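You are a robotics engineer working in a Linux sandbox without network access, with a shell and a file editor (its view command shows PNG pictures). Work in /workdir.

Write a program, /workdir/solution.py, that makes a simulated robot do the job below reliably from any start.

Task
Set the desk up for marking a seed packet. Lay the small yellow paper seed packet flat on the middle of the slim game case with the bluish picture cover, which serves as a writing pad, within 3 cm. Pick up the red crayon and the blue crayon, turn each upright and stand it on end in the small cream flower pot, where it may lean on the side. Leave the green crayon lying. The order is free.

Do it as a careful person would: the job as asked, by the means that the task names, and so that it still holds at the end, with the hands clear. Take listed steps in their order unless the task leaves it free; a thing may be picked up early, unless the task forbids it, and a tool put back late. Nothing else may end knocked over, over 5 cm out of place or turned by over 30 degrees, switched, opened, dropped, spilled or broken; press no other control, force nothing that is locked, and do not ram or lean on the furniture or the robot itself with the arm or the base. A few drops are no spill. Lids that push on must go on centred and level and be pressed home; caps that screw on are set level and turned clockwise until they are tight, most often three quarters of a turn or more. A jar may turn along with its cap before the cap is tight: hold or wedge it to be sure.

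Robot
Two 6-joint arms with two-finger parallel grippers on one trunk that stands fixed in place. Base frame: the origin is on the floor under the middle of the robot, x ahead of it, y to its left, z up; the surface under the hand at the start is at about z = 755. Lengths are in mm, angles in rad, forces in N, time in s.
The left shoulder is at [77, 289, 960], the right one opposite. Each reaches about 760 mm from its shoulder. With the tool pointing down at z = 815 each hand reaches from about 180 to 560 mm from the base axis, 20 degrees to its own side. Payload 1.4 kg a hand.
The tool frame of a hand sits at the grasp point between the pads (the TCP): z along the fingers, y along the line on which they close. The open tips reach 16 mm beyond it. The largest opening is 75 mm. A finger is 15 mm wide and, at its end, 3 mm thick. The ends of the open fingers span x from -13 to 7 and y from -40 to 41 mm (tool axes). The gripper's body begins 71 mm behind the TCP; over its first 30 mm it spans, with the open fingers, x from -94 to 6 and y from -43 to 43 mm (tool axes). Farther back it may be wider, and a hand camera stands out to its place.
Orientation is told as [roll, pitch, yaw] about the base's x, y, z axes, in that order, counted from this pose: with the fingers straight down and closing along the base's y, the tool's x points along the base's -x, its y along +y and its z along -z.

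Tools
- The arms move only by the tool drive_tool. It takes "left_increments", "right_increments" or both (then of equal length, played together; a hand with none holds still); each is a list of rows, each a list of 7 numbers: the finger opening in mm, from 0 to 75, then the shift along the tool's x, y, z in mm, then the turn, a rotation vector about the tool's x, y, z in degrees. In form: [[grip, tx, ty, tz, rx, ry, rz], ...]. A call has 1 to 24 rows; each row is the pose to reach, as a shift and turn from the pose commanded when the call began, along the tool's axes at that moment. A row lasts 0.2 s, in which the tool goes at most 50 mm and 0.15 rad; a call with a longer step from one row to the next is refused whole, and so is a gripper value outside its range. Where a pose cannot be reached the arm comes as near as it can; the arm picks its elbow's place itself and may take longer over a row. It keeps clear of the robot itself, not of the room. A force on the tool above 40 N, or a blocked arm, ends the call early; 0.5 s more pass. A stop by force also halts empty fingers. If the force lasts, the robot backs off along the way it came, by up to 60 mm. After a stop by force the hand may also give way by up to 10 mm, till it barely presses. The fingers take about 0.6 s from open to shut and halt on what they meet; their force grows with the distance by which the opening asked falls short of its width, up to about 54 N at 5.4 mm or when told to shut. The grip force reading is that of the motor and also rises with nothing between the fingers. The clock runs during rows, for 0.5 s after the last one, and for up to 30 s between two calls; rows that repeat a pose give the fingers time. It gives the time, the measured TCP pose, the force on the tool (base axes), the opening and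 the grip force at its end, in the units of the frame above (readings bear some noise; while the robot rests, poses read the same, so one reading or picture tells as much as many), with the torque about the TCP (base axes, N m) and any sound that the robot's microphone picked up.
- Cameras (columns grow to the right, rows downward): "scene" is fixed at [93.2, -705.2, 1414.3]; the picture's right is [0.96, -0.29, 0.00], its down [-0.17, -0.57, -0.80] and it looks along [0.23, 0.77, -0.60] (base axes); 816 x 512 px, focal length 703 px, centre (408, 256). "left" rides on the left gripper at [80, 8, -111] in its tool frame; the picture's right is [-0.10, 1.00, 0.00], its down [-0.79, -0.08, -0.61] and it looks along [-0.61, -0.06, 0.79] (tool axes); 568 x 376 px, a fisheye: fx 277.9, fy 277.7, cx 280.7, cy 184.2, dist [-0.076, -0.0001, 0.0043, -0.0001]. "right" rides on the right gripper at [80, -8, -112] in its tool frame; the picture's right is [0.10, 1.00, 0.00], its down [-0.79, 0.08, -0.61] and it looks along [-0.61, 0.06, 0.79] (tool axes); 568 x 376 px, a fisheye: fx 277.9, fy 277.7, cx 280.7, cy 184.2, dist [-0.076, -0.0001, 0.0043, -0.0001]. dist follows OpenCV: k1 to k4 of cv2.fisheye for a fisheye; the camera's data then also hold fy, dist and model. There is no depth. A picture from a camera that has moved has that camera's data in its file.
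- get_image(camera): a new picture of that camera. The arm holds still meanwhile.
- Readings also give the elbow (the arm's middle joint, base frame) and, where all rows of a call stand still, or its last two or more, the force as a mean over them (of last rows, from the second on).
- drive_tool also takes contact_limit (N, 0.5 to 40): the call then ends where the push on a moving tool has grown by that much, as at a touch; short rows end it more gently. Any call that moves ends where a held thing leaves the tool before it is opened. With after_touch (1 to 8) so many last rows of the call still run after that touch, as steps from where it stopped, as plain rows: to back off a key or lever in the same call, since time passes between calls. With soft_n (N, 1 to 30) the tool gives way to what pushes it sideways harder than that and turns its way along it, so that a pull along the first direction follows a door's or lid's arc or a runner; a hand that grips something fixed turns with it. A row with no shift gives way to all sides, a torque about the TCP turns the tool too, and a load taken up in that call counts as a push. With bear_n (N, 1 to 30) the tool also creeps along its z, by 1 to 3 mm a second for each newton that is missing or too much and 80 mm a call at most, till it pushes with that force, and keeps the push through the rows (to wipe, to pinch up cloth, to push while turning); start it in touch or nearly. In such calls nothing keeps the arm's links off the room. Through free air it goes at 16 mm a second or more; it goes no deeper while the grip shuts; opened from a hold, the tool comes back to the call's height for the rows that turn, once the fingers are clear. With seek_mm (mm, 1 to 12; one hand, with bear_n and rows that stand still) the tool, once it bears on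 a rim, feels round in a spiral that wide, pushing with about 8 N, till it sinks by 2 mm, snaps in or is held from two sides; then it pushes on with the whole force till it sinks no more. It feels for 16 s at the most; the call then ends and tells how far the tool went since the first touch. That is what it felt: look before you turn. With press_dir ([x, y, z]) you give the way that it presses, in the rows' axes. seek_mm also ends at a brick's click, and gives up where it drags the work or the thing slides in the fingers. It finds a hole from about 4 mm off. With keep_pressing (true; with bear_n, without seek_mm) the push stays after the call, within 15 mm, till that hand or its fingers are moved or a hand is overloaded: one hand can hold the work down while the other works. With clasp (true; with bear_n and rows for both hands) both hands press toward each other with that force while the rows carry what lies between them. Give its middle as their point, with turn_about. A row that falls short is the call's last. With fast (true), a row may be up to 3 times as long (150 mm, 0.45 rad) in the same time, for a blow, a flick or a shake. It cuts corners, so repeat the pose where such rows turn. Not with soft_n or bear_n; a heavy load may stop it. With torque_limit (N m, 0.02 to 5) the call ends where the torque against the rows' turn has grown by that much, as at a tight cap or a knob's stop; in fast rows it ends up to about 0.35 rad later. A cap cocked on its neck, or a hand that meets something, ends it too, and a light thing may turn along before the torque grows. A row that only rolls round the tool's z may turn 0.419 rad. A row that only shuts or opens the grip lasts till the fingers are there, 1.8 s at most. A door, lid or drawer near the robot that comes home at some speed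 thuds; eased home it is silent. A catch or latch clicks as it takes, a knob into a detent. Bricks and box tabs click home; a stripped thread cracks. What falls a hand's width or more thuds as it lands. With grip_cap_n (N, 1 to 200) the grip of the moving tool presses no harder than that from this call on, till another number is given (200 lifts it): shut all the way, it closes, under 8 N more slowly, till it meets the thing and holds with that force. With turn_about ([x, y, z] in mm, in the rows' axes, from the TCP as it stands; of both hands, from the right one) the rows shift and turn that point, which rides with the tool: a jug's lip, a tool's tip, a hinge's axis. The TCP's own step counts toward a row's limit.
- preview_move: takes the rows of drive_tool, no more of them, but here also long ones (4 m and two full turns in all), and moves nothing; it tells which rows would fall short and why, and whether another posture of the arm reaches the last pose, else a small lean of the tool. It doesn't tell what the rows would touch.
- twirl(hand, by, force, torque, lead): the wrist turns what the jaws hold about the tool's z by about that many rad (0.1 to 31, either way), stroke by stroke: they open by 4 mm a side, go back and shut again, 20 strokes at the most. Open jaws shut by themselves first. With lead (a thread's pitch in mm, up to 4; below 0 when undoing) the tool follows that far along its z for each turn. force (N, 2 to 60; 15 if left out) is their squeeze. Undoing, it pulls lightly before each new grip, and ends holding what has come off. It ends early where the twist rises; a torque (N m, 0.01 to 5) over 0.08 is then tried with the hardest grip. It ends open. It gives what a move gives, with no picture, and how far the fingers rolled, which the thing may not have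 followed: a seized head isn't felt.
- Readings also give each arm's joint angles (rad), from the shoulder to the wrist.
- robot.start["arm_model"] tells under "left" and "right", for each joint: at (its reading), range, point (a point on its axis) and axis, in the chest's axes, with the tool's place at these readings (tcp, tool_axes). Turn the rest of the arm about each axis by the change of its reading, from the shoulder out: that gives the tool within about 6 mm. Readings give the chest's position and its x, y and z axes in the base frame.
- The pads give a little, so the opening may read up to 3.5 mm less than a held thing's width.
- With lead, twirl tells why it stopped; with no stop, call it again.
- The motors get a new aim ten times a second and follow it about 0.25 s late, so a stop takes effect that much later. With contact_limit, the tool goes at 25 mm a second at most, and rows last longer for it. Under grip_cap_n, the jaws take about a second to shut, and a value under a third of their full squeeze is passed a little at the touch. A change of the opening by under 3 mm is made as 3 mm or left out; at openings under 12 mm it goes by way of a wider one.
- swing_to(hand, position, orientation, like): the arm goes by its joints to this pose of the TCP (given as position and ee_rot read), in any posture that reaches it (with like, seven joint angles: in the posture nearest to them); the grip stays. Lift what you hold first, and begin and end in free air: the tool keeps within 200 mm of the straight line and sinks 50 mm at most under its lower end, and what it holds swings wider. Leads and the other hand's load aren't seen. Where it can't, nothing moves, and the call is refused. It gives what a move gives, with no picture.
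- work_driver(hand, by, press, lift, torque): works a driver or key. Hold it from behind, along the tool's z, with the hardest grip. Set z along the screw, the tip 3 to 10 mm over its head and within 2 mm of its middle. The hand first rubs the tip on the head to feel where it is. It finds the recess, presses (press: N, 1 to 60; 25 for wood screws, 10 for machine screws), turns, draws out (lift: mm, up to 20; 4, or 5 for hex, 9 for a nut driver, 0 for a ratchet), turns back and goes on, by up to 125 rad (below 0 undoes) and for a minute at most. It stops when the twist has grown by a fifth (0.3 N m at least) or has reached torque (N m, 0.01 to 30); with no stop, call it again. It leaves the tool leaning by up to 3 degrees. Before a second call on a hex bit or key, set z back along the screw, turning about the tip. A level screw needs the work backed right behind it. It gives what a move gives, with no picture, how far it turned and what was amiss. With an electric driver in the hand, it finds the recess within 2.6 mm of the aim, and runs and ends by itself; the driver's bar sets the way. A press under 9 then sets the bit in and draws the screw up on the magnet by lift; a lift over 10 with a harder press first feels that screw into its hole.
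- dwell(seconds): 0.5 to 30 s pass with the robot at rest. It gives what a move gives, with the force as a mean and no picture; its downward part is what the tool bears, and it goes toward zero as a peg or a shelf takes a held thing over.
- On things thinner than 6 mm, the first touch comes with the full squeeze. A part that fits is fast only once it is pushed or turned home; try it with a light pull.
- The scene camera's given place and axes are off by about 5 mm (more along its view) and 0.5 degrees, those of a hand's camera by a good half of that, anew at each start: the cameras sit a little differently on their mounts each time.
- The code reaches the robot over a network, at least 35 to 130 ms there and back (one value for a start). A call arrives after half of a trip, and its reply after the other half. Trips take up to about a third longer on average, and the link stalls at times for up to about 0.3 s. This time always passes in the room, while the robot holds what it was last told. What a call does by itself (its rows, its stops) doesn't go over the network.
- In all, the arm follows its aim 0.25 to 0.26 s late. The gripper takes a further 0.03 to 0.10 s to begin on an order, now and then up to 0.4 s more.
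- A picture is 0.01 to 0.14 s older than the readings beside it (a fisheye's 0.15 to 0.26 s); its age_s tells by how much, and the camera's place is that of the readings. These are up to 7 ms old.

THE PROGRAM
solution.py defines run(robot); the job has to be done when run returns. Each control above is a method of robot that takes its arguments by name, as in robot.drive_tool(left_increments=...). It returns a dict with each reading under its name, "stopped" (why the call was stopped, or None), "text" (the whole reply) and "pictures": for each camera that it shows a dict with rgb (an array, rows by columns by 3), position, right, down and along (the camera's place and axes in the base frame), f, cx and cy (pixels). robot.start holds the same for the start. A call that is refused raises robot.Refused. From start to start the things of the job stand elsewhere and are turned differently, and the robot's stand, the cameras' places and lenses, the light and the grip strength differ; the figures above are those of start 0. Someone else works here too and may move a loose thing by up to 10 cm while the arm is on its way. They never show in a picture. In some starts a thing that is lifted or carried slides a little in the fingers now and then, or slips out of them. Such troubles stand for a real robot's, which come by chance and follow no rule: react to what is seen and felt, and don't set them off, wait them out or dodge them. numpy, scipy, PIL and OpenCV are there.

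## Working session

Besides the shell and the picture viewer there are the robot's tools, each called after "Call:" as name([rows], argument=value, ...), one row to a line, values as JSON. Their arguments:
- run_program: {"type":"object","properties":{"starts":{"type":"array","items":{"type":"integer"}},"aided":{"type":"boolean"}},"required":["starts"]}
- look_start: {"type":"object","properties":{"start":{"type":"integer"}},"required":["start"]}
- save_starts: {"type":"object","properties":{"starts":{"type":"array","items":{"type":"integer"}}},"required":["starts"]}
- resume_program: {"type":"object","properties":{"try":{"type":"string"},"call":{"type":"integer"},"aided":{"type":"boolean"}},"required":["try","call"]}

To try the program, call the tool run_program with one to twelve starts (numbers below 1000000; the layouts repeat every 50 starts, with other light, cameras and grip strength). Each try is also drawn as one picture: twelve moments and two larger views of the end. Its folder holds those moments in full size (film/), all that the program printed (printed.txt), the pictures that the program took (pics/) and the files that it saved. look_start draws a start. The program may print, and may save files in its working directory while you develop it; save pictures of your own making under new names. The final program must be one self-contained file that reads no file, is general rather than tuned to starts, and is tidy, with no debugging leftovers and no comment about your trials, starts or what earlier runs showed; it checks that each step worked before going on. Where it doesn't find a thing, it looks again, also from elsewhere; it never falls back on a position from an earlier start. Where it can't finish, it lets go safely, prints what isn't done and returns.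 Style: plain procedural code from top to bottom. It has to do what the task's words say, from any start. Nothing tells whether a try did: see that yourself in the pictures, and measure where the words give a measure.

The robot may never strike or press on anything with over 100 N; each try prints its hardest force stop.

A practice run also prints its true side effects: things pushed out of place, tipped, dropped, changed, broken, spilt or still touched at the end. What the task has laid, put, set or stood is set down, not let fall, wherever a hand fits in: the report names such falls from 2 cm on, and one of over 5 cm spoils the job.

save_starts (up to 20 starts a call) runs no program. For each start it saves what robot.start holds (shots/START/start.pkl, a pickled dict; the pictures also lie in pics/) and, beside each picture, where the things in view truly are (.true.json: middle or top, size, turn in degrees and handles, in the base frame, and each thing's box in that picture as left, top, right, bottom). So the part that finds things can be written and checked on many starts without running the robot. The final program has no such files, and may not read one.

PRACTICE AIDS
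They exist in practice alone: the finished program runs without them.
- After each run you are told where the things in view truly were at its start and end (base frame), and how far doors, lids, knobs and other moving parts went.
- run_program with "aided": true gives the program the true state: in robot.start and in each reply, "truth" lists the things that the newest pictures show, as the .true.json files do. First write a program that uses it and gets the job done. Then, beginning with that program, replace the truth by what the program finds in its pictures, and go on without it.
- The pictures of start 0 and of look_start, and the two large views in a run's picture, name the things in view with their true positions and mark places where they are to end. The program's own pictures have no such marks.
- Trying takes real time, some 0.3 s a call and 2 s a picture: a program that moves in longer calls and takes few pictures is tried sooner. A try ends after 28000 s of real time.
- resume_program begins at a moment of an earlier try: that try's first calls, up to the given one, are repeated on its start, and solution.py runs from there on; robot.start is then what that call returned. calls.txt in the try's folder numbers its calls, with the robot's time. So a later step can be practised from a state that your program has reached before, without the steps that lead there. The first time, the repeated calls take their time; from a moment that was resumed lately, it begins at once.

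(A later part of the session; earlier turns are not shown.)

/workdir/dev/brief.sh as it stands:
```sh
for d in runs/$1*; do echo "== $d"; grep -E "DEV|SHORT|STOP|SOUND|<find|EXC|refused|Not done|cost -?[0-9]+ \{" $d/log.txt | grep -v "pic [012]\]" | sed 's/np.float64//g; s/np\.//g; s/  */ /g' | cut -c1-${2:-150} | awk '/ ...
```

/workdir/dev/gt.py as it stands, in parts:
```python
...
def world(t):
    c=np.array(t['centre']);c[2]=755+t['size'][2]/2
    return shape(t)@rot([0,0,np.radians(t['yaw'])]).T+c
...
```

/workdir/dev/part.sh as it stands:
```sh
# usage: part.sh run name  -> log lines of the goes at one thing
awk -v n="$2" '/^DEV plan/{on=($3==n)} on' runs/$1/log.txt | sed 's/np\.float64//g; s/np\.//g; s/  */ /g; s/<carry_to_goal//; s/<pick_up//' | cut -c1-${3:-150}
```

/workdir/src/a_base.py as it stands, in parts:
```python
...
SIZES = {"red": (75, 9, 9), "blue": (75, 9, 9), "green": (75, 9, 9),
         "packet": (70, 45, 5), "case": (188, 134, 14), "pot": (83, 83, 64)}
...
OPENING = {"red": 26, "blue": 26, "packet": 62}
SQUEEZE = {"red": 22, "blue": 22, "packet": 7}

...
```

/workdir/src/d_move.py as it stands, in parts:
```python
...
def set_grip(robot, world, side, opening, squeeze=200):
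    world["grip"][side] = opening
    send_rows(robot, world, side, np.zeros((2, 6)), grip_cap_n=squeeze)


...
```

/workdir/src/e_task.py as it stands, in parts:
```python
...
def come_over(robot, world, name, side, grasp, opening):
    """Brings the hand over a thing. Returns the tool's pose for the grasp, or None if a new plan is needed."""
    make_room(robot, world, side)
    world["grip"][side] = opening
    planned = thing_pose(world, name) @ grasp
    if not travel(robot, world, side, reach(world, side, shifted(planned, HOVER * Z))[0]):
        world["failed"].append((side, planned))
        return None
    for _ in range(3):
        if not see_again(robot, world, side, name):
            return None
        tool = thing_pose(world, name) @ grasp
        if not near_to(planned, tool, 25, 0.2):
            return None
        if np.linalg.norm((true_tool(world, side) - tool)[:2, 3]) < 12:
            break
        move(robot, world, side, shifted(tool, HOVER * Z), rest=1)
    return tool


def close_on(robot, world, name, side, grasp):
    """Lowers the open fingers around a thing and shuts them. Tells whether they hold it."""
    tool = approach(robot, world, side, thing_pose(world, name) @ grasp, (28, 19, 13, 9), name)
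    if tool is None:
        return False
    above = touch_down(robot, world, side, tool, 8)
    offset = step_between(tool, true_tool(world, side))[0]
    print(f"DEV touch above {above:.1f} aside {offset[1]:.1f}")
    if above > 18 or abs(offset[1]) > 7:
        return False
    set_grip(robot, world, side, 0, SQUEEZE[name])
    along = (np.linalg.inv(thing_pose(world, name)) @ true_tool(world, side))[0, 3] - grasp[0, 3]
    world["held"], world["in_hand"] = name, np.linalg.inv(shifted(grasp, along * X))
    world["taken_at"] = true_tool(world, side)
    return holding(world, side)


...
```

Call:
run_program(starts=[28,29,30,31,32,33,4,5], aided=true)

```text
start 28: the program ran to its end; ended at 137 s after 88 calls; force stops 0; side effects: none; picture: runs/016_start28/film.png
truly, at the start (base frame, mm): seed packet middle [234.0, -71.0, 757.0], turned -135.0 degrees; game case middle [444.0, -59.0, 762.0], turned 174.0 degrees; crayon middle [316.0, 52.0, 759.0], turned 92.0 degrees; old pot top [497.0, 134.0, 759.0], turned 111.0 degrees; crayon middle [225.0, 219.0, 759.0], turned 82.0 degrees; crayon middle [322.0, 230.0, 759.0], turned -180.0 degrees; blank photo card middle [300.0, -220.0, 755.0], turned -90.0 degrees; flower pot middle [497.0, 134.0, 787.0], turned 111.0 degrees; blank photo card middle [300.0, -310.0, 755.0], turned -90.0 degrees; small sponge middle [240.0, 420.0, 771.0]; photo printer power button middle [610.0, -215.0, 822.0], slid to -0.0 (shut 0.0, open 2.0); photo printer middle [595.0, -300.0, 787.0], turned -90.0 degrees; photo printer print button middle [610.0, -385.0, 822.0], slid to -0.0 (shut 0.0, open 2.0); printer ribbon lid middle [674.0, -300.0, 831.0], turned to -0.0 degrees (shut 0.0, open 100.0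); used ribbon cartridge middle [672.0, -300.0, 810.0], turned -90.0 degrees
truly, at the end (base frame, mm): seed packet middle [440.0, -61.0, 771.0], turned 134.0 degrees; game case middle [440.0, -62.0, 762.0], turned 173.0 degrees; crayon middle [510.0, 156.0, 795.0], turned 69.0 degrees; old pot top [499.0, 137.0, 759.0], turned 116.0 degrees; crayon middle [515.0, 132.0, 793.0], turned -15.0 degrees; small sponge middle [240.0, 420.0, 771.0]; expired card middle [300.0, -560.0, 755.0], turned -90.0 degrees; blank photo card middle [300.0, -310.0, 755.0], turned -90.0 degrees; crayon middle [322.0, 230.0, 759.0], turned -180.0 degrees; expired card middle [300.0, -650.0, 755.0], turned -82.0 degrees; blank photo card middle [300.0, -220.0, 755.0], turned -90.0 degrees; expired card middle [300.0, -740.0, 755.0], turned -74.0 degrees; photo printer print button middle [610.0, -385.0, 822.0], slid to -0.0 (shut 0.0, open 2.0); flower pot middle [499.0, 137.0, 787.0], turned 116.0 degrees
truly, parts that move: photo printer power button slides from 0 (shut) to 2 (open) mm: -0 at the start, -0 to -0 on the way, -0 at the end; photo printer print button slides from 0 (shut) to 2 (open) mm: -0 at the start, -0 to -0 on the way, -0 at the end; printer ribbon lid turns from 0 (shut) to 100 (open) degrees: -0 at the start, -0 to -0 on the way, -0 at the end
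END {'red': 1, 'blue': 1, 'packet': 1} failed 0 cpu 8

start 29: the program ran to its end; ended at 233 s after 147 calls; force stops 0; side effects: none; picture: runs/016_start29/film.png
truly, at the start (base frame, mm): seed packet middle [261.0, -187.0, 757.0], turned 103.0 degrees; game case middle [633.0, -151.0, 762.0], turned -2.0 degrees; crayon middle [272.0, -47.0, 759.0], turned 134.0 degrees; old pot top [376.0, 48.0, 759.0], turned 19.0 degrees; crayon middle [495.0, 145.0, 759.0], turned 98.0 degrees; blank photo card middle [350.0, -270.0, 755.0], turned -90.0 degrees; blank photo card middle [350.0, -360.0, 755.0], turned -90.0 degrees; flower pot middle [376.0, 48.0, 787.0], turned 19.0 degrees; crayon middle [373.0, 180.0, 759.0], turned 180.0 degrees; photo printer power button middle [660.0, -265.0, 822.0], slid to -0.0 (shut 0.0, open 2.0); small sponge middle [290.0, 370.0, 771.0]; photo printer middle [645.0, -350.0, 787.0], turned -90.0 degrees; photo printer print button middle [660.0, -435.0, 822.0], slid to -0.0 (shut 0.0, open 2.0); printer ribbon lid middle [724.0, -350.0, 831.0], turned to -0.0 degrees (shut 0.0, open 100.0); used ribbon cartridge middle [722.0, -350.0, 810.0], turned -90.0 degrees; expired card middle [350.0, -610.0, 755.0], turned -90.0 degrees
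truly, at the end (base frame, mm): seed packet middle [637.0, -152.0, 771.0], turned 30.0 degrees; game case middle [633.0, -151.0, 762.0], turned -3.0 degrees; crayon middle [399.0, 49.0, 795.0], turned 8.0 degrees; old pot top [376.0, 48.0, 759.0], turned 19.0 degrees; crayon middle [388.0, 66.0, 795.0], turned 55.0 degrees; small sponge middle [290.0, 370.0, 771.0]; blank photo card middle [350.0, -360.0, 755.0], turned -90.0 degrees; blank photo card middle [350.0, -270.0, 755.0], turned -90.0 degrees; expired card middle [350.0, -610.0, 755.0], turned -90.0 degrees; crayon middle [373.0, 180.0, 759.0], turned 180.0 degrees; expired card middle [350.0, -700.0, 755.0], turned -82.0 degrees; expired card middle [350.0, -790.0, 755.0], turned -74.0 degrees
truly, parts that move: photo printer power button slides from 0 (shut) to 2 (open) mm: -0 at the start, -0 to -0 on the way, -0 at the end; photo printer print button slides from 0 (shut) to 2 (open) mm: -0 at the start, -0 to -0 on the way, -0 at the end; printer ribbon lid turns from 0 (shut) to 100 (open) degrees: -0 at the start, -0 to -0 on the way, -0 at the end; desk lamp switch slides from 0 (shut) to 2 (open) mm: -0 at the start, -0 to -0 on the way, -0 at the end
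END {'red': 2, 'blue': 2, 'packet': 4} failed 3 cpu 16

start 30: the program ran to its end; ended at 121 s after 84 calls; force stops 0; side effects: none; picture: runs/016_start30/film.png
truly, at the start (base frame, mm): seed packet middle [333.0, -101.0, 757.0], turned -151.0 degrees; game case middle [519.0, 12.0, 762.0], turned -73.0 degrees; crayon middle [248.0, 64.0, 759.0], turned -58.0 degrees; old pot top [550.0, 193.0, 759.0], turned -147.0 degrees; crayon middle [376.0, 124.0, 759.0], turned 104.0 degrees; crayon middle [323.0, 280.0, 759.0], turned 180.0 degrees; blank photo card middle [300.0, -170.0, 755.0], turned -90.0 degrees; blank photo card middle [300.0, -260.0, 755.0], turned -90.0 degrees; flower pot middle [550.0, 193.0, 787.0], turned -147.0 degrees; photo printer power button middle [610.0, -165.0, 822.0], slid to -0.0 (shut 0.0, open 2.0); small sponge middle [240.0, 470.0, 771.0]; photo printer middle [595.0, -250.0, 787.0], turned -90.0 degrees; photo printer print button middle [610.0, -335.0, 822.0], slid to -0.0 (shut 0.0, open 2.0); printer ribbon lid middle [674.0, -250.0, 831.0], turned to -0.0 degrees (shut 0.0, open 100.0); used ribbon cartridge middle [672.0, -250.0, 810.0], turned -90.0 degrees; expired card middle [300.0, -510.0, 755.0], turned -90.0 degrees
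truly, at the end (base frame, mm): seed packet middle [520.0, 12.0, 771.0], turned -105.0 degrees; game case middle [519.0, 12.0, 762.0], turned -73.0 degrees; crayon middle [568.0, 210.0, 796.0], turned 44.0 degrees; old pot top [550.0, 193.0, 759.0], turned -148.0 degrees; crayon middle [569.0, 183.0, 795.0], turned -29.0 degrees; small sponge middle [240.0, 470.0, 771.0]; expired card middle [300.0, -510.0, 755.0], turned -90.0 degrees; expired card middle [300.0, -600.0, 755.0], turned -82.0 degrees; crayon middle [323.0, 280.0, 759.0], turned 180.0 degrees; blank photo card middle [300.0, -260.0, 755.0], turned -90.0 degrees; expired card middle [300.0, -690.0, 755.0], turned -74.0 degrees; blank photo card middle [300.0, -170.0, 755.0], turned -90.0 degrees; photo printer print button middle [610.0, -335.0, 822.0], slid to -0.0 (shut 0.0, open 2.0); photos drawer middle [380.0, -570.0, 613.0], slid to 0.0 (shut 0.0, open 351.0); shredder middle [630.0, -610.0, 875.0], turned -90.0 degrees; flower pot middle [550.0, 193.0, 787.0], turned -148.0 degrees
truly, parts that move: photo printer power button slides from 0 (shut) to 2 (open) mm: -0 at the start, -0 to -0 on the way, -0 at the end; photo printer print button slides from 0 (shut) to 2 (open) mm: -0 at the start, -0 to -0 on the way, -0 at the end; printer ribbon lid turns from 0 (shut) to 100 (open) degrees: -0 at the start, -0 to -0 on the way, -0 at the end; photos drawer slides from 0 (shut) to 351 (open) mm: 0 at the start, 0 to 0 on the way, 0 at the end
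END {'red': 1, 'blue': 1, 'packet': 1} failed 0 cpu 8

start 31: the program ran to its end; ended at 137 s after 86 calls; force stops 0; side effects: none; picture: runs/016_start31/film.png
truly, at the start (base frame, mm): seed packet middle [401.0, -167.0, 757.0], turned 112.0 degrees; game case middle [647.0, -98.0, 762.0], turned -156.0 degrees; crayon middle [333.0, -33.0, 759.0], turned -61.0 degrees; old pot top [432.0, 6.0, 759.0], turned 89.0 degrees; crayon middle [294.0, 107.0, 759.0], turned 90.0 degrees; crayon middle [323.0, 180.0, 759.0], turned 180.0 degrees; blank photo card middle [300.0, -270.0, 755.0], turned -90.0 degrees; flower pot middle [432.0, 6.0, 787.0], turned 89.0 degrees; blank photo card middle [300.0, -360.0, 755.0], turned -90.0 degrees; small sponge middle [240.0, 370.0, 771.0]; photo printer power button middle [610.0, -265.0, 822.0], slid to -0.0 (shut 0.0, open 2.0); photo printer middle [595.0, -350.0, 787.0], turned -90.0 degrees; photo printer print button middle [610.0, -435.0, 822.0], slid to -0.0 (shut 0.0, open 2.0); printer ribbon lid middle [674.0, -350.0, 831.0], turned to -0.0 degrees (shut 0.0, open 100.0); used ribbon cartridge middle [672.0, -350.0, 810.0], turned -90.0 degrees; expired card middle [300.0, -610.0, 755.0], turned -90.0 degrees
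truly, at the end (base frame, mm): seed packet middle [654.0, -98.0, 771.0], turned -180.0 degrees; game case middle [650.0, -102.0, 762.0], turned -157.0 degrees; crayon middle [457.0, 0.0, 796.0], turned -16.0 degrees; old pot top [432.0, 6.0, 759.0], turned 89.0 degrees; crayon middle [444.0, 25.0, 795.0], turned 62.0 degrees; small sponge middle [240.0, 370.0, 771.0]; blank photo card middle [300.0, -360.0, 755.0], turned -90.0 degrees; blank photo card middle [300.0, -270.0, 755.0], turned -90.0 degrees; expired card middle [300.0, -610.0, 755.0], turned -90.0 degrees; expired card middle [300.0, -700.0, 755.0], turned -82.0 degrees; crayon middle [323.0, 180.0, 759.0], turned 180.0 degrees; photo printer print button middle [610.0, -435.0, 822.0], slid to -0.0 (shut 0.0, open 2.0); expired card middle [300.0, -790.0, 755.0], turned -74.0 degrees; desk lamp middle [561.0, 630.0, 983.0], turned -90.0 degrees; photo printer power button middle [610.0, -265.0, 822.0], slid to -0.0 (shut 0.0, open 2.0)
truly, parts that move: photo printer power button slides from 0 (shut) to 2 (open) mm: -0 at the start, -0 to -0 on the way, -0 at the end; photo printer print button slides from 0 (shut) to 2 (open) mm: -0 at the start, -0 to -0 on the way, -0 at the end; printer ribbon lid turns from 0 (shut) to 100 (open) degrees: -0 at the start, -0 to -0 on the way, -0 at the end
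END {'red': 1, 'blue': 1, 'packet': 1} failed 0 cpu 8

start 32: the program ran to its end; ended at 182 s after 127 calls; force stops 0; side effects: none; picture: runs/016_start32/film.png
truly, at the start (base frame, mm): seed packet middle [250.0, 10.0, 757.0], turned 108.0 degrees; game case middle [497.0, -79.0, 762.0], turned 167.0 degrees; crayon middle [234.0, 136.0, 759.0], turned -163.0 degrees; old pot top [445.0, 226.0, 759.0], turned 48.0 degrees; crayon middle [265.0, 185.0, 759.0], turned 174.0 degrees; crayon middle [322.0, 230.0, 759.0], turned -180.0 degrees; flower pot middle [445.0, 226.0, 787.0], turned 48.0 degrees; blank photo card middle [300.0, -220.0, 755.0], turned -90.0 degrees; small sponge middle [240.0, 420.0, 771.0]; blank photo card middle [300.0, -310.0, 755.0], turned -90.0 degrees; photo printer power button middle [610.0, -215.0, 822.0], slid to -0.0 (shut 0.0, open 2.0)
truly, at the end (base frame, mm): seed packet middle [497.0, -81.0, 771.0], turned 59.0 degrees; game case middle [498.0, -78.0, 762.0], turned 167.0 degrees; crayon middle [450.0, 204.0, 795.0], turned -74.0 degrees; old pot top [445.0, 226.0, 759.0], turned 48.0 degrees; crayon middle [465.0, 226.0, 794.0], turned -1.0 degrees; small sponge middle [240.0, 420.0, 771.0]; blank photo card middle [300.0, -310.0, 755.0], turned -90.0 degrees; expired card middle [300.0, -560.0, 755.0], turned -90.0 degrees; blank photo card middle [300.0, -220.0, 755.0], turned -90.0 degrees; crayon middle [322.0, 230.0, 759.0], turned -180.0 degrees; expired card middle [300.0, -650.0, 755.0], turned -82.0 degrees; flower pot middle [445.0, 226.0, 787.0], turned 48.0 degrees; expired card middle [300.0, -740.0, 755.0], turned -74.0 degrees; photo printer print button middle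 [610.0, -385.0, 822.0], slid to -0.0 (shut 0.0, open 2.0); photos drawer middle [380.0, -620.0, 613.0], slid to 0.0 (shut 0.0, open 351.0)
truly, parts that move: photo printer power button slides from 0 (shut) to 2 (open) mm: -0 at the start, -0 to -0 on the way, -0 at the end; photo printer print button slides from 0 (shut) to 2 (open) mm: -0 at the start, -0 to -0 on the way, -0 at the end; photos drawer slides from 0 (shut) to 351 (open) mm: 0 at the start, 0 to 0 on the way, 0 at the end; printer ribbon lid turns from 0 (shut) to 100 (open) degrees: -0 at the start, -0 to -0 on the way, -0 at the end; desk lamp switch slides from 0 (shut) to 2 (open) mm: -0 at the start, -0 to -0 on the way, -0 at the end
END {'red': 2, 'blue': 2, 'packet': 1} failed 0 cpu 14

start 33: the program ran to its end; ended at 149 s after 105 calls; force stops 0; side effects: none; picture: runs/016_start33/film.png
truly, at the start (base frame, mm): seed packet middle [380.0, -132.0, 757.0], turned 20.0 degrees; game case middle [588.0, 0.0, 762.0], turned -23.0 degrees; crayon middle [211.0, 160.0, 759.0], turned -5.0 degrees; old pot top [457.0, 214.0, 759.0], turned -159.0 degrees; crayon middle [187.0, 51.0, 759.0], turned -121.0 degrees; flower pot middle [457.0, 214.0, 787.0], turned -159.0 degrees; crayon middle [273.0, 230.0, 759.0], turned 180.0 degrees; blank photo card middle [250.0, -220.0, 755.0], turned -90.0 degrees; photo printer power button middle [560.0, -215.0, 822.0], slid to -0.0 (shut 0.0, open 2.0); blank photo card middle [250.0, -310.0, 755.0], turned -90.0 degrees; small sponge middle [190.0, 420.0, 771.0]; photo printer middle [545.0, -300.0, 787.0], turned -90.0 degrees; printer ribbon lid middle [624.0, -300.0, 831.0], turned to -0.0 degrees (shut 0.0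, open 100.0); used ribbon cartridge middle [622.0, -300.0, 810.0], turned -90.0 degrees; photo printer print button middle [560.0, -385.0, 822.0], slid to -0.0 (shut 0.0, open 2.0)
truly, at the end (base frame, mm): seed packet middle [589.0, 9.0, 771.0], turned 30.0 degrees; game case middle [587.0, 6.0, 762.0], turned -23.0 degrees; crayon middle [477.0, 226.0, 795.0], turned 31.0 degrees; old pot top [457.0, 214.0, 759.0], turned -159.0 degrees; crayon middle [471.0, 194.0, 795.0], turned -60.0 degrees; small sponge middle [190.0, 420.0, 771.0]; expired card middle [250.0, -560.0, 755.0], turned -90.0 degrees; blank photo card middle [250.0, -310.0, 755.0], turned -90.0 degrees; crayon middle [273.0, 230.0, 759.0], turned 180.0 degrees; expired card middle [250.0, -650.0, 755.0], turned -82.0 degrees; blank photo card middle [250.0, -220.0, 755.0], turned -90.0 degrees; photo printer print button middle [560.0, -385.0, 822.0], slid to -0.0 (shut 0.0, open 2.0); flower pot middle [457.0, 214.0, 787.0], turned -159.0 degrees; expired card middle [250.0, -740.0, 755.0], turned -74.0 degrees; shredder middle [580.0, -660.0, 875.0], turned -90.0 degrees; desk lamp middle [511.0, 680.0, 983.0], turned -90.0 degrees
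truly, parts that move: photo printer power button slides from 0 (shut) to 2 (open) mm: -0 at the start, -0 to -0 on the way, -0 at the end; printer ribbon lid turns from 0 (shut) to 100 (open) degrees: -0 at the start, -0 to -0 on the way, -0 at the end; photo printer print button slides from 0 (shut) to 2 (open) mm: -0 at the start, -0 to -0 on the way, -0 at the end; shredder bin slides from 0 (shut) to 120 (open) mm: 0 at the start, 0 to 0 on the way, 0 at the end; shredder switch slides from 0 (shut) to 14 (open) mm: 0 at the start, 0 to 0 on the way, 0 at the end
END {'red': 1, 'blue': 2, 'packet': 1} failed 0 cpu 10

start 4: the program ran to its end; ended at 131 s after 89 calls; force stops 0; side effects: none; picture: runs/016_start4/film.png
truly, at the start (base frame, mm): seed packet middle [243.0, -173.0, 757.0], turned -68.0 degrees; game case middle [525.0, -66.0, 762.0], turned 110.0 degrees; crayon middle [251.0, -35.0, 759.0], turned 95.0 degrees; old pot top [513.0, 118.0, 759.0], turned -178.0 degrees; crayon middle [340.0, 11.0, 759.0], turned -90.0 degrees; crayon middle [273.0, 180.0, 759.0], turned 180.0 degrees; blank photo card middle [250.0, -270.0, 755.0], turned -90.0 degrees; flower pot middle [513.0, 118.0, 787.0], turned -178.0 degrees; photo printer power button middle [560.0, -265.0, 822.0], slid to -0.0 (shut 0.0, open 2.0); blank photo card middle [250.0, -360.0, 755.0], turned -90.0 degrees; photo printer middle [545.0, -350.0, 787.0], turned -90.0 degrees; printer ribbon lid middle [624.0, -350.0, 831.0], turned to -0.0 degrees (shut 0.0, open 100.0); photo printer print button middle [560.0, -435.0, 822.0], slid to -0.0 (shut 0.0, open 2.0); used ribbon cartridge middle [622.0, -350.0, 810.0], turned -90.0 degrees; small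 sponge middle [190.0, 370.0, 771.0]; photo printer plug middle [738.0, -350.0, 865.0], turned -90.0 degrees
truly, at the end (base frame, mm): seed packet middle [521.0, -64.0, 771.0], turned -90.0 degrees; game case middle [519.0, -65.0, 762.0], turned 110.0 degrees; crayon middle [524.0, 142.0, 796.0], turned 61.0 degrees; old pot top [512.0, 119.0, 759.0], turned -175.0 degrees; crayon middle [506.0, 101.0, 794.0], turned -102.0 degrees; small sponge middle [190.0, 370.0, 771.0]; blank photo card middle [250.0, -360.0, 755.0], turned -90.0 degrees; blank photo card middle [250.0, -270.0, 755.0], turned -90.0 degrees; expired card middle [250.0, -610.0, 755.0], turned -90.0 degrees; crayon middle [273.0, 180.0, 759.0], turned 180.0 degrees; expired card middle [250.0, -700.0, 755.0], turned -82.0 degrees; photo printer print button middle [560.0, -435.0, 822.0], slid to -0.0 (shut 0.0, open 2.0); desk lamp middle [511.0, 630.0, 983.0], turned -90.0 degrees; photo printer power button middle [560.0, -265.0, 822.0], slid to -0.0 (shut 0.0, open 2.0); photo printer middle [545.0, -350.0, 787.0], turned -90.0 degrees; printer ribbon lid middle [624.0, -350.0, 831.0], turned to -0.0 degrees (shut 0.0, open 100.0)
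truly, parts that move: photo printer power button slides from 0 (shut) to 2 (open) mm: -0 at the start, -0 to -0 on the way, -0 at the end; printer ribbon lid turns from 0 (shut) to 100 (open) degrees: -0 at the start, -0 to -0 on the way, -0 at the end; photo printer print button slides from 0 (shut) to 2 (open) mm: -0 at the start, -0 to -0 on the way, -0 at the end; desk lamp switch slides from 0 (shut) to 2 (open) mm: -0 at the start, -0 to -0 on the way, -0 at the end
END {'red': 1, 'blue': 1, 'packet': 1} failed 0 cpu 8

start 5: the program ran to its end; ended at 131 s after 89 calls; force stops 0; side effects: none; picture: runs/016_start5/film.png
truly, at the start (base frame, mm): seed packet middle [420.0, -209.0, 757.0], turned -2.0 degrees; game case middle [562.0, -22.0, 762.0], turned 83.0 degrees; crayon middle [412.0, -64.0, 759.0], turned -78.0 degrees; old pot top [450.0, 220.0, 759.0], turned 175.0 degrees; crayon middle [303.0, 127.0, 759.0], turned 74.0 degrees; crayon middle [322.0, 230.0, 759.0], turned -180.0 degrees; flower pot middle [450.0, 220.0, 787.0], turned 175.0 degrees; expired card middle [300.0, -560.0, 755.0], turned -90.0 degrees; blank photo card middle [300.0, -310.0, 755.0], turned -90.0 degrees; expired card middle [300.0, -650.0, 755.0], turned -82.0 degrees; blank photo card middle [300.0, -220.0, 755.0], turned -90.0 degrees; small sponge middle [240.0, 420.0, 771.0]; expired card middle [300.0, -740.0, 755.0], turned -74.0 degrees; photo printer print button middle [610.0, -385.0, 822.0], slid to -0.0 (shut 0.0, open 2.0); shredder switch middle [580.0, -728.0, 1002.0], slid to 0.0 (shut 0.0, open 14.0); shredder middle [630.0, -660.0, 875.0], turned -90.0 degrees
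truly, at the end (base frame, mm): seed packet middle [567.0, -25.0, 771.0], turned 30.0 degrees; game case middle [565.0, -24.0, 762.0], turned 83.0 degrees; crayon middle [468.0, 236.0, 796.0], turned 36.0 degrees; old pot top [450.0, 219.0, 759.0], turned 173.0 degrees; crayon middle [470.0, 207.0, 795.0], turned -31.0 degrees; small sponge middle [240.0, 420.0, 771.0]; expired card middle [300.0, -560.0, 755.0], turned -90.0 degrees; blank photo card middle [300.0, -310.0, 755.0], turned -90.0 degrees; expired card middle [300.0, -650.0, 755.0], turned -82.0 degrees; crayon middle [322.0, 230.0, 759.0], turned -180.0 degrees; blank photo card middle [300.0, -220.0, 755.0], turned -90.0 degrees; flower pot middle [450.0, 219.0, 787.0], turned 173.0 degrees; expired card middle [300.0, -740.0, 755.0], turned -74.0 degrees; photo printer print button middle [610.0, -385.0, 822.0], slid to -0.0 (shut 0.0, open 2.0); shredder switch middle [580.0, -728.0, 1002.0], slid to 0.0 (shut 0.0, open 14.0)
truly, parts that move: photo printer print button slides from 0 (shut) to 2 (open) mm: -0 at the start, -0 to -0 on the way, -0 at the end; shredder switch slides from 0 (shut) to 14 (open) mm: 0 at the start, 0 to 0 on the way, 0 at the end; photo printer power button slides from 0 (shut) to 2 (open) mm: -0 at the start, -0 to -0 on the way, -0 at the end; printer ribbon lid turns from 0 (shut) to 100 (open) degrees: -0 at the start, -0 to -0 on the way, -0 at the end; desk lamp switch slides from 0 (shut) to 2 (open) mm: -0 at the start, -0 to -0 on the way, -0 at the end
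END {'red': 1, 'blue': 1, 'packet': 1} failed 0 cpu 8
```

```bash
cd /workdir; sh dev/brief.sh 016 130; for d in runs/016*; do echo $d $(grep "TRUTH seed" $d/log.txt | sed 's/np.float64//g' | awk '{printf "%s ", $6}'); done
```

```text
== runs/016_start28
 [pic 3] s pot1.06 cas1.12 cost 3 {'pot'} 
red right True [1.2 inf] | touch 3.2 /-1.8 | pot 1.7
blue left True [1.6 inf] | touch 4.2 /0.8 | pot -1.0
packet right True [ 0. inf] | touch 4.2 /-1.0 | lay -1.1
== runs/016_start29
 [pic 3] s pot0.99 red1.00 blu0.93 gre1.02 pac0.98 cas0.93 cost 20 {'green'} 
red right False [inf 2.1]
 [pic 5] r pot0.68 red1.06 blu0.76 gre1.09 cost 1 {'blue'} [-1.2 0. 0.3 0.1 0. -0.3] | touch 4.7 /1.9 | lay 4.2
blue left True [ 0. inf]
 [pic 9] l blu1.04 gre1.02 cost 0 {'blue'} [ 3.4 -0.1 1.8 0.1 0.1 -0. ]
packet right True [2.8 4.7]
 [pic 10] r pot0.68 red0.75 blu0.78 pac0.96 cost 10 {'blue'} [ 1.1 -1.2 -2.1 0.1 0.2 0.1] | touch 0.6 /-0.8
red right True [ 0. inf] | touch 1.2 /4.1 | pot -2.1
blue left True [1.1 inf] | touch 4.4 /0.9 | pot 2.1
packet right True [2.8 4. ] | touch 2.1 /0.9
packet right False [4.2 4.1] | touch 2.9 /-0.9
packet right True [3.3 3.8] | touch 1.9 /-1.8 | lay -1.1
== runs/016_start30
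red left True [0.1 inf] | touch 0.3 /1.1 | pot 0.8
blue left True [1.3 inf] | touch -1.6 /-0.2 | pot 0.4
packet left True [ 1. inf] | touch 3.4 /0.3 | lay -0.3
== runs/016_start31
red right True [ 0. inf] | touch -2.5 /0.1 | pot 5.0
blue left True [0.3 inf] | touch 1.0 /-0.1 | pot 2.9
packet right True [0.8 inf] | touch -1.7 /-0.3 | lay 0.1
== runs/016_start32
 [pic 3] s red1.06 blu1.03 pac1.08 cas0.45 cost 7 {'blue', 'packet', 'red'} 
red left False [inf 2.2] | touch 8.2 /-0.1 | lay 6.8
blue left False [inf 2.4] | touch 4.9 /0.3 | lay 7.4
packet right True [0.5 inf] | touch 2.9 /0.7 | lay -0.6
red left True [ 0. inf] | touch 7.3 /1.2 | pot 0.4
blue left True [ 0. inf] | touch 4.9 /-0.3 | pot -2.0
== runs/016_start33
red left True [ 0. inf] | touch -0.4 /-0.0 | pot 0.1
blue left False [inf 2.8] | touch -0.6 /-2.1 | lay -4.5
packet right True [0.8 inf] | touch 0.3 /0.3 | lay -3.7
blue left True [ 0. inf] | touch 0.6 /0.7 | pot 1.3
== runs/016_start4
red right True [0.2 inf] | touch -1.0 /-1.4 | pot 5.3
blue left True [0.7 inf] | touch 2.1 /2.5 | pot 1.2
packet right True [0.4 inf] | touch 0.3 /-0.5 | lay -2.2
== runs/016_start5
red right True [0.7 inf] | touch -4.1 /-1.0 | pot -1.4
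blue left True [ 0. inf] | touch 1.9 /0.6 | pot 1.9
packet right True [0.4 inf] | touch -3.2 /0.6 | lay -2.4
runs/016_start28 757.0) 771.0) 810.0) 793.0) 771.0)
runs/016_start29 757.0) 757.0) 775.0) 814.0) 791.0) 771.0)
runs/016_start30 757.0) 781.0) 807.0) 792.0) 771.0)
runs/016_start31 757.0) 783.0) 809.0) 789.0) 771.0)
runs/016_start32 757.0) 784.0) 810.0) 794.0) 771.0)
runs/016_start33 757.0) 772.0) 814.0) 795.0) 771.0)
runs/016_start4 757.0) 779.0) 806.0) 794.0) 771.0)
runs/016_start5 757.0) 783.0) 815.0) 795.0) 771.0)
```

```bash
cd /workdir; sh dev/part.sh 016_start29 packet 130 | grep -v "TRUTH crayon" | head -60
```

```text
DEV plan packet right True [2.8 4.7]
#28 t54 l travel<park<make_room n24 [238.7 437.5 995. ] h-40 t6 l-0.4 o25.6 g0.0 F[2.8, 0.4, 0.1] 
#29 t58 r travel<come_over n14 [ 254.1 -175.9 821.6] h103 t35 l-0.3 o61.8 g0.0 F[-1.7, -0.2, 1.6] 
 [pic 10] r pot0.68 red0.75 blu0.78 pac0.96 cost 10 {'blue'} [ 1.1 -1.2 -2.1 0.1 0.2 0.1]
#31 t59 r approach<close_on n2 [ 255.2 -176.7 800.1] h104 t35 l-0.1 o61.8 g0.1 F[0.6, -1.1, 1.8] 
 [pic 11] r pot0.48 red0.47 blu0.80 pac0.96 cost 12 [-0.3 0.6 0.5 -0.1 -0.1 -0. ]
#33 t60 r approach<close_on n1 [ 255.4 -176.7 791.3] h104 t35 l-0.0 o61.8 g0.0 F[-0.1, 0.8, 2.2] 
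#34 t61 r approach<close_on n1 [ 254.4 -176.6 785.3] h104 t35 l-0.0 o61.8 g0.0 F[-0.2, 0.8, 3.3] 
#35 t61 r approach<close_on n1 [ 254.9 -176.4 781. ] h103 t35 l0.1 o61.8 g0.0 F[1.2, 0.4, 0.8] 
#36 t64 r touch_down<close_on n8 [ 255.7 -176.6 772.7] h103 t35 l0.0 o61.8 g0.1 F[0.1, 0.1, 2.1] 
DEV touch above 0.6 aside -0.8
#37 t69 r set_grip<close_on n2 [ 254.1 -177.1 772.5] h103 t35 l0.4 o52.6 g4.6 F[0.8, 0.7, 3.0] 
#38 t70 r set_grip<let_go n2 [ 250.2 -177.2 773.3] h103 t35 l1.4 o61.4 g0.0 F[-0.2, -1.4, 5.2] 
#39 t72 r rise n5 [ 249.9 -177.3 812.1] h103 t35 l0.9 o61.6 g0.0 F[1.3, 0.1, -3.2] 
 [pic 12] r pot0.54 red0.53 blu0.77 pac0.96 cost 6 [-0.9 -0.2 -0.8 -0.1 0.1 0. ]
DEV plan packet right True [2.8 4. ]
#94 t154 l travel<park<make_room n17 [239.7 441.4 999.3] h-40 t5 l-0.3 o21.4 g0.1 F[2.4, -0.5, 0.9] 
#95 t157 r travel<come_over n12 [ 253.7 -175.7 818.3] h103 t25 l-0.1 o61.5 g0.0 F[-1.3, -0.3, 0.9] 
 [pic 27] r pot0.45 pac1.02 cost 6 [-0.5 -0.3 -0.3 -0. -0.3 0.4]
#97 t158 r approach<close_on n2 [ 254.1 -173.7 800.6] h103 t25 l0.1 o61.5 g0.0 F[-2.1, -1.8, 1.0] 
 [pic 28] r pot0.40 pac0.99 cost 9 [-0.5 0.5 0. -0.1 -0.3 0. ]
#99 t159 r approach<close_on n1 [ 253.4 -172.5 791.7] h103 t25 l0.1 o61.5 g0.0 F[-2.4, -1.0, 3.0] 
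#100 t160 r approach<close_on n1 [ 254.7 -172.7 786. ] h103 t25 l0.1 o61.5 g0.1 F[4.2, -0.1, -0.8] 
#101 t161 r approach<close_on n1 [ 254. -174. 781.3] h103 t25 l0.0 o61.5 g0.0 F[1.5, -0.9, 1.7] 
#102 t163 r touch_down<close_on n8 [ 253.6 -174.7 774.6] h103 t25 l0.1 o61.5 g0.1 F[-0.3, -0.2, 2.6] 
DEV touch above 2.1 aside 0.9
#103 t169 r set_grip<close_on n2 [ 251.7 -175.2 773.8] h103 t25 l0.3 o51.4 g5.2 F[-0.1, 0.3, 3.0] 
#104 t170 r set_grip<let_go n2 [ 246.5 -175.9 774.2] h103 t25 l1.6 o62.1 g0.0 F[-0.4, -1.9, 5.8] 
#105 t172 r rise n5 [ 248.3 -175.8 813. ] h103 t25 l0.5 o62.4 g0.1 F[0.2, -1.4, -2.5] 
 [pic 29] r pot0.46 pac1.02 cost 3 [-1. -0.2 -0.2 -0.2 -0.1 0.1]
DEV plan packet right False [4.2 4.1]
#107 t174 r travel<come_over n3 [ 255.5 -172. 819.7] h103 t15 l-1.0 o62.4 g0.1 F[-1.6, -2.3, 0.6] 
 [pic 30] r pot0.37 pac1.06 cost 3 [ 0.3 0.5 0.7 0.1 -0.1 -0. ]
#109 t175 r approach<close_on n2 [ 254.8 -173. 802.6] h103 t15 l0.2 o62.4 g0.0 F[1.1, 0.7, 1.2] 
 [pic 31] r pot0.34 pac0.99 cost 4 [ 0. 0.7 0.4 -0. -0.2 -0.3]
#111 t176 r approach<close_on n1 [ 251.8 -174.7 791. ] h103 t15 l0.3 o62.4 g0.0 F[1.4, 1.1, 0.9] 
#112 t177 r approach<close_on n1 [ 253.2 -172.3 784.9] h103 t15 l0.2 o62.4 g0.0 F[-2.5, -2.2, 2.4] 
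#113 t178 r approach<close_on n1 [ 253.3 -172.8 782. ] h103 t15 l-0.6 o62.4 g0.1 F[0.8, 0.3, 0.7] 
#114 t180 r touch_down<close_on n8 [ 253.6 -172.6 775.2] h103 t15 l-0.5 o62.4 g0.0 F[0.3, -0.9, 1.3] 
DEV touch above 2.9 aside -0.9
#115 t186 r set_grip<close_on n2 [ 249.4 -174.8 774. ] h103 t15 l0.5 o48.4 g3.7 F[-0.6, -0.1, 3.1] 
#116 t187 r rise n3 [ 250. -174. 797.5] h103 t15 l0.3 o32.4 g0.2 F[-3.0, -0.7, -0.9] 
#117 t188 r set_grip<let_go n2 [ 250.1 -173.9 797.9] h103 t15 l0.2 o62.4 g0.1 F[1.0, 1.2, -0.9] 
#118 t189 r rise n3 [ 247.6 -175.3 815.4] h103 t15 l0.4 o62.4 g0.0 F[0.0, 0.3, -2.4] 
 [pic 32] r pot0.38 pac1.04 cost 2 [-0.4 -0.9 -0.2 -0.1 0.2 0.2]
 TRUTH seed packet (256.0, -189.0, 757.0) 106.0 0
DEV plan packet right True [3.3 3.8]
#120 t192 r travel<come_over n5 [ 250.7 -178. 819.2] h106 t35 l-0.4 o62.4 g0.0 F[2.3, 0.5, -0.6] 
 [pic 33] r pot0.63 pac0.97 cost 7 [-0.5 -0.8 -1.3 -0.1 0.4 0.1]
#122 t193 r approach<close_on n2 [ 249.3 -180.2 803.2] h105 t35 l-0.4 o62.4 g0.0 F[-1.2, 2.3, 3.4] 
 [pic 34] r pot0.58 pac0.90 cost 8 [-0.6 0.1 -0. -0.1 0. -0.1]
#124 t194 r approach<close_on n1 [ 247.4 -180.6 789.9] h105 t35 l0.3 o62.4 g0.1 F[-0.2, 0.5, 2.6] 
#125 t195 r approach<close_on n1 [ 248.1 -181.2 785.4] h105 t35 l-0.0 o62.4 g0.0 F[-1.2, 0.6, 1.2] 
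#126 t196 r approach<close_on n1 [ 249.8 -180.7 781.5] h105 t35 l-0.3 o62.4 g0.0 F[0.5, 0.2, 2.0] 
#127 t198 r touch_down<close_on n8 [ 250.2 -180.5 774. ] h105 t35 l-0.4 o62.4 g0.0 F[0.0, 0.1, 2.4] 
DEV touch above 1.9 aside -1.8
#128 t204 r set_grip<close_on n2 [ 248.4 -180.4 773.3] h105 t35 l-0.2 o47.5 g4.7 F[0.3, 0.4, 3.2] 
#129 t205 r rise n3 [ 245.4 -180.9 794.8] h105 t35 l0.7 o44.3 g9.4 F[0.0, 1.0, -2.4] 
 [pic 35] r pot0.73 cost 3 [ 0.9 -0.3 -0.2 0.2 0.2 -0.2]
 TRUTH seed packet (253.0, -190.0, 775.0) 108.0 0
```

```bash
cd /workdir; python3 - <<'E'
def rep(p,a,b):
    s=open(p).read(); assert s.count(a)==1,(p,a,s.count(a)); open(p,'w').write(s.replace(a,b))
rep('src/e_task.py','''    set_grip(robot, world, side, 0, SQUEEZE[name])
''','''    for _ in range(3):
        if world["opening"][side] > SIZES[name][1] + 1:
            set_grip(robot, world, side, 0, SQUEEZE[name])
''')
rep('src/a_base.py','"packet": 7}','"packet": 9}')
E
grep -h "TRUTH crayon" runs/016_start29/log.txt | sed 's/np.float64//g' | head -8; grep -l "g1[5-7]\." runs/01[12]*/log.txt; python3 dev/show.py 016_start29 "[4,5,9,10,11,12]" 3
```

```text
      TRUTH crayon (272.0, -47.0, 759.0) 134.0 0
      TRUTH crayon (495.0, 145.0, 759.0) 98.0 0
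      TRUTH crayon (373.0, 180.0, 759.0) 180.0 0
      TRUTH crayon (269.0, -49.0, 773.0) 133.0 1
      TRUTH crayon (286.0, -65.0, 787.0) -61.0 3
      TRUTH crayon (283.0, -71.0, 759.0) -60.0 23
      TRUTH crayon (452.0, 76.0, 759.0) 98.0 67
      TRUTH crayon (282.0, -69.0, 775.0) -61.0 24grep: runs/01[12]*/log.txt: No such file or directory
```

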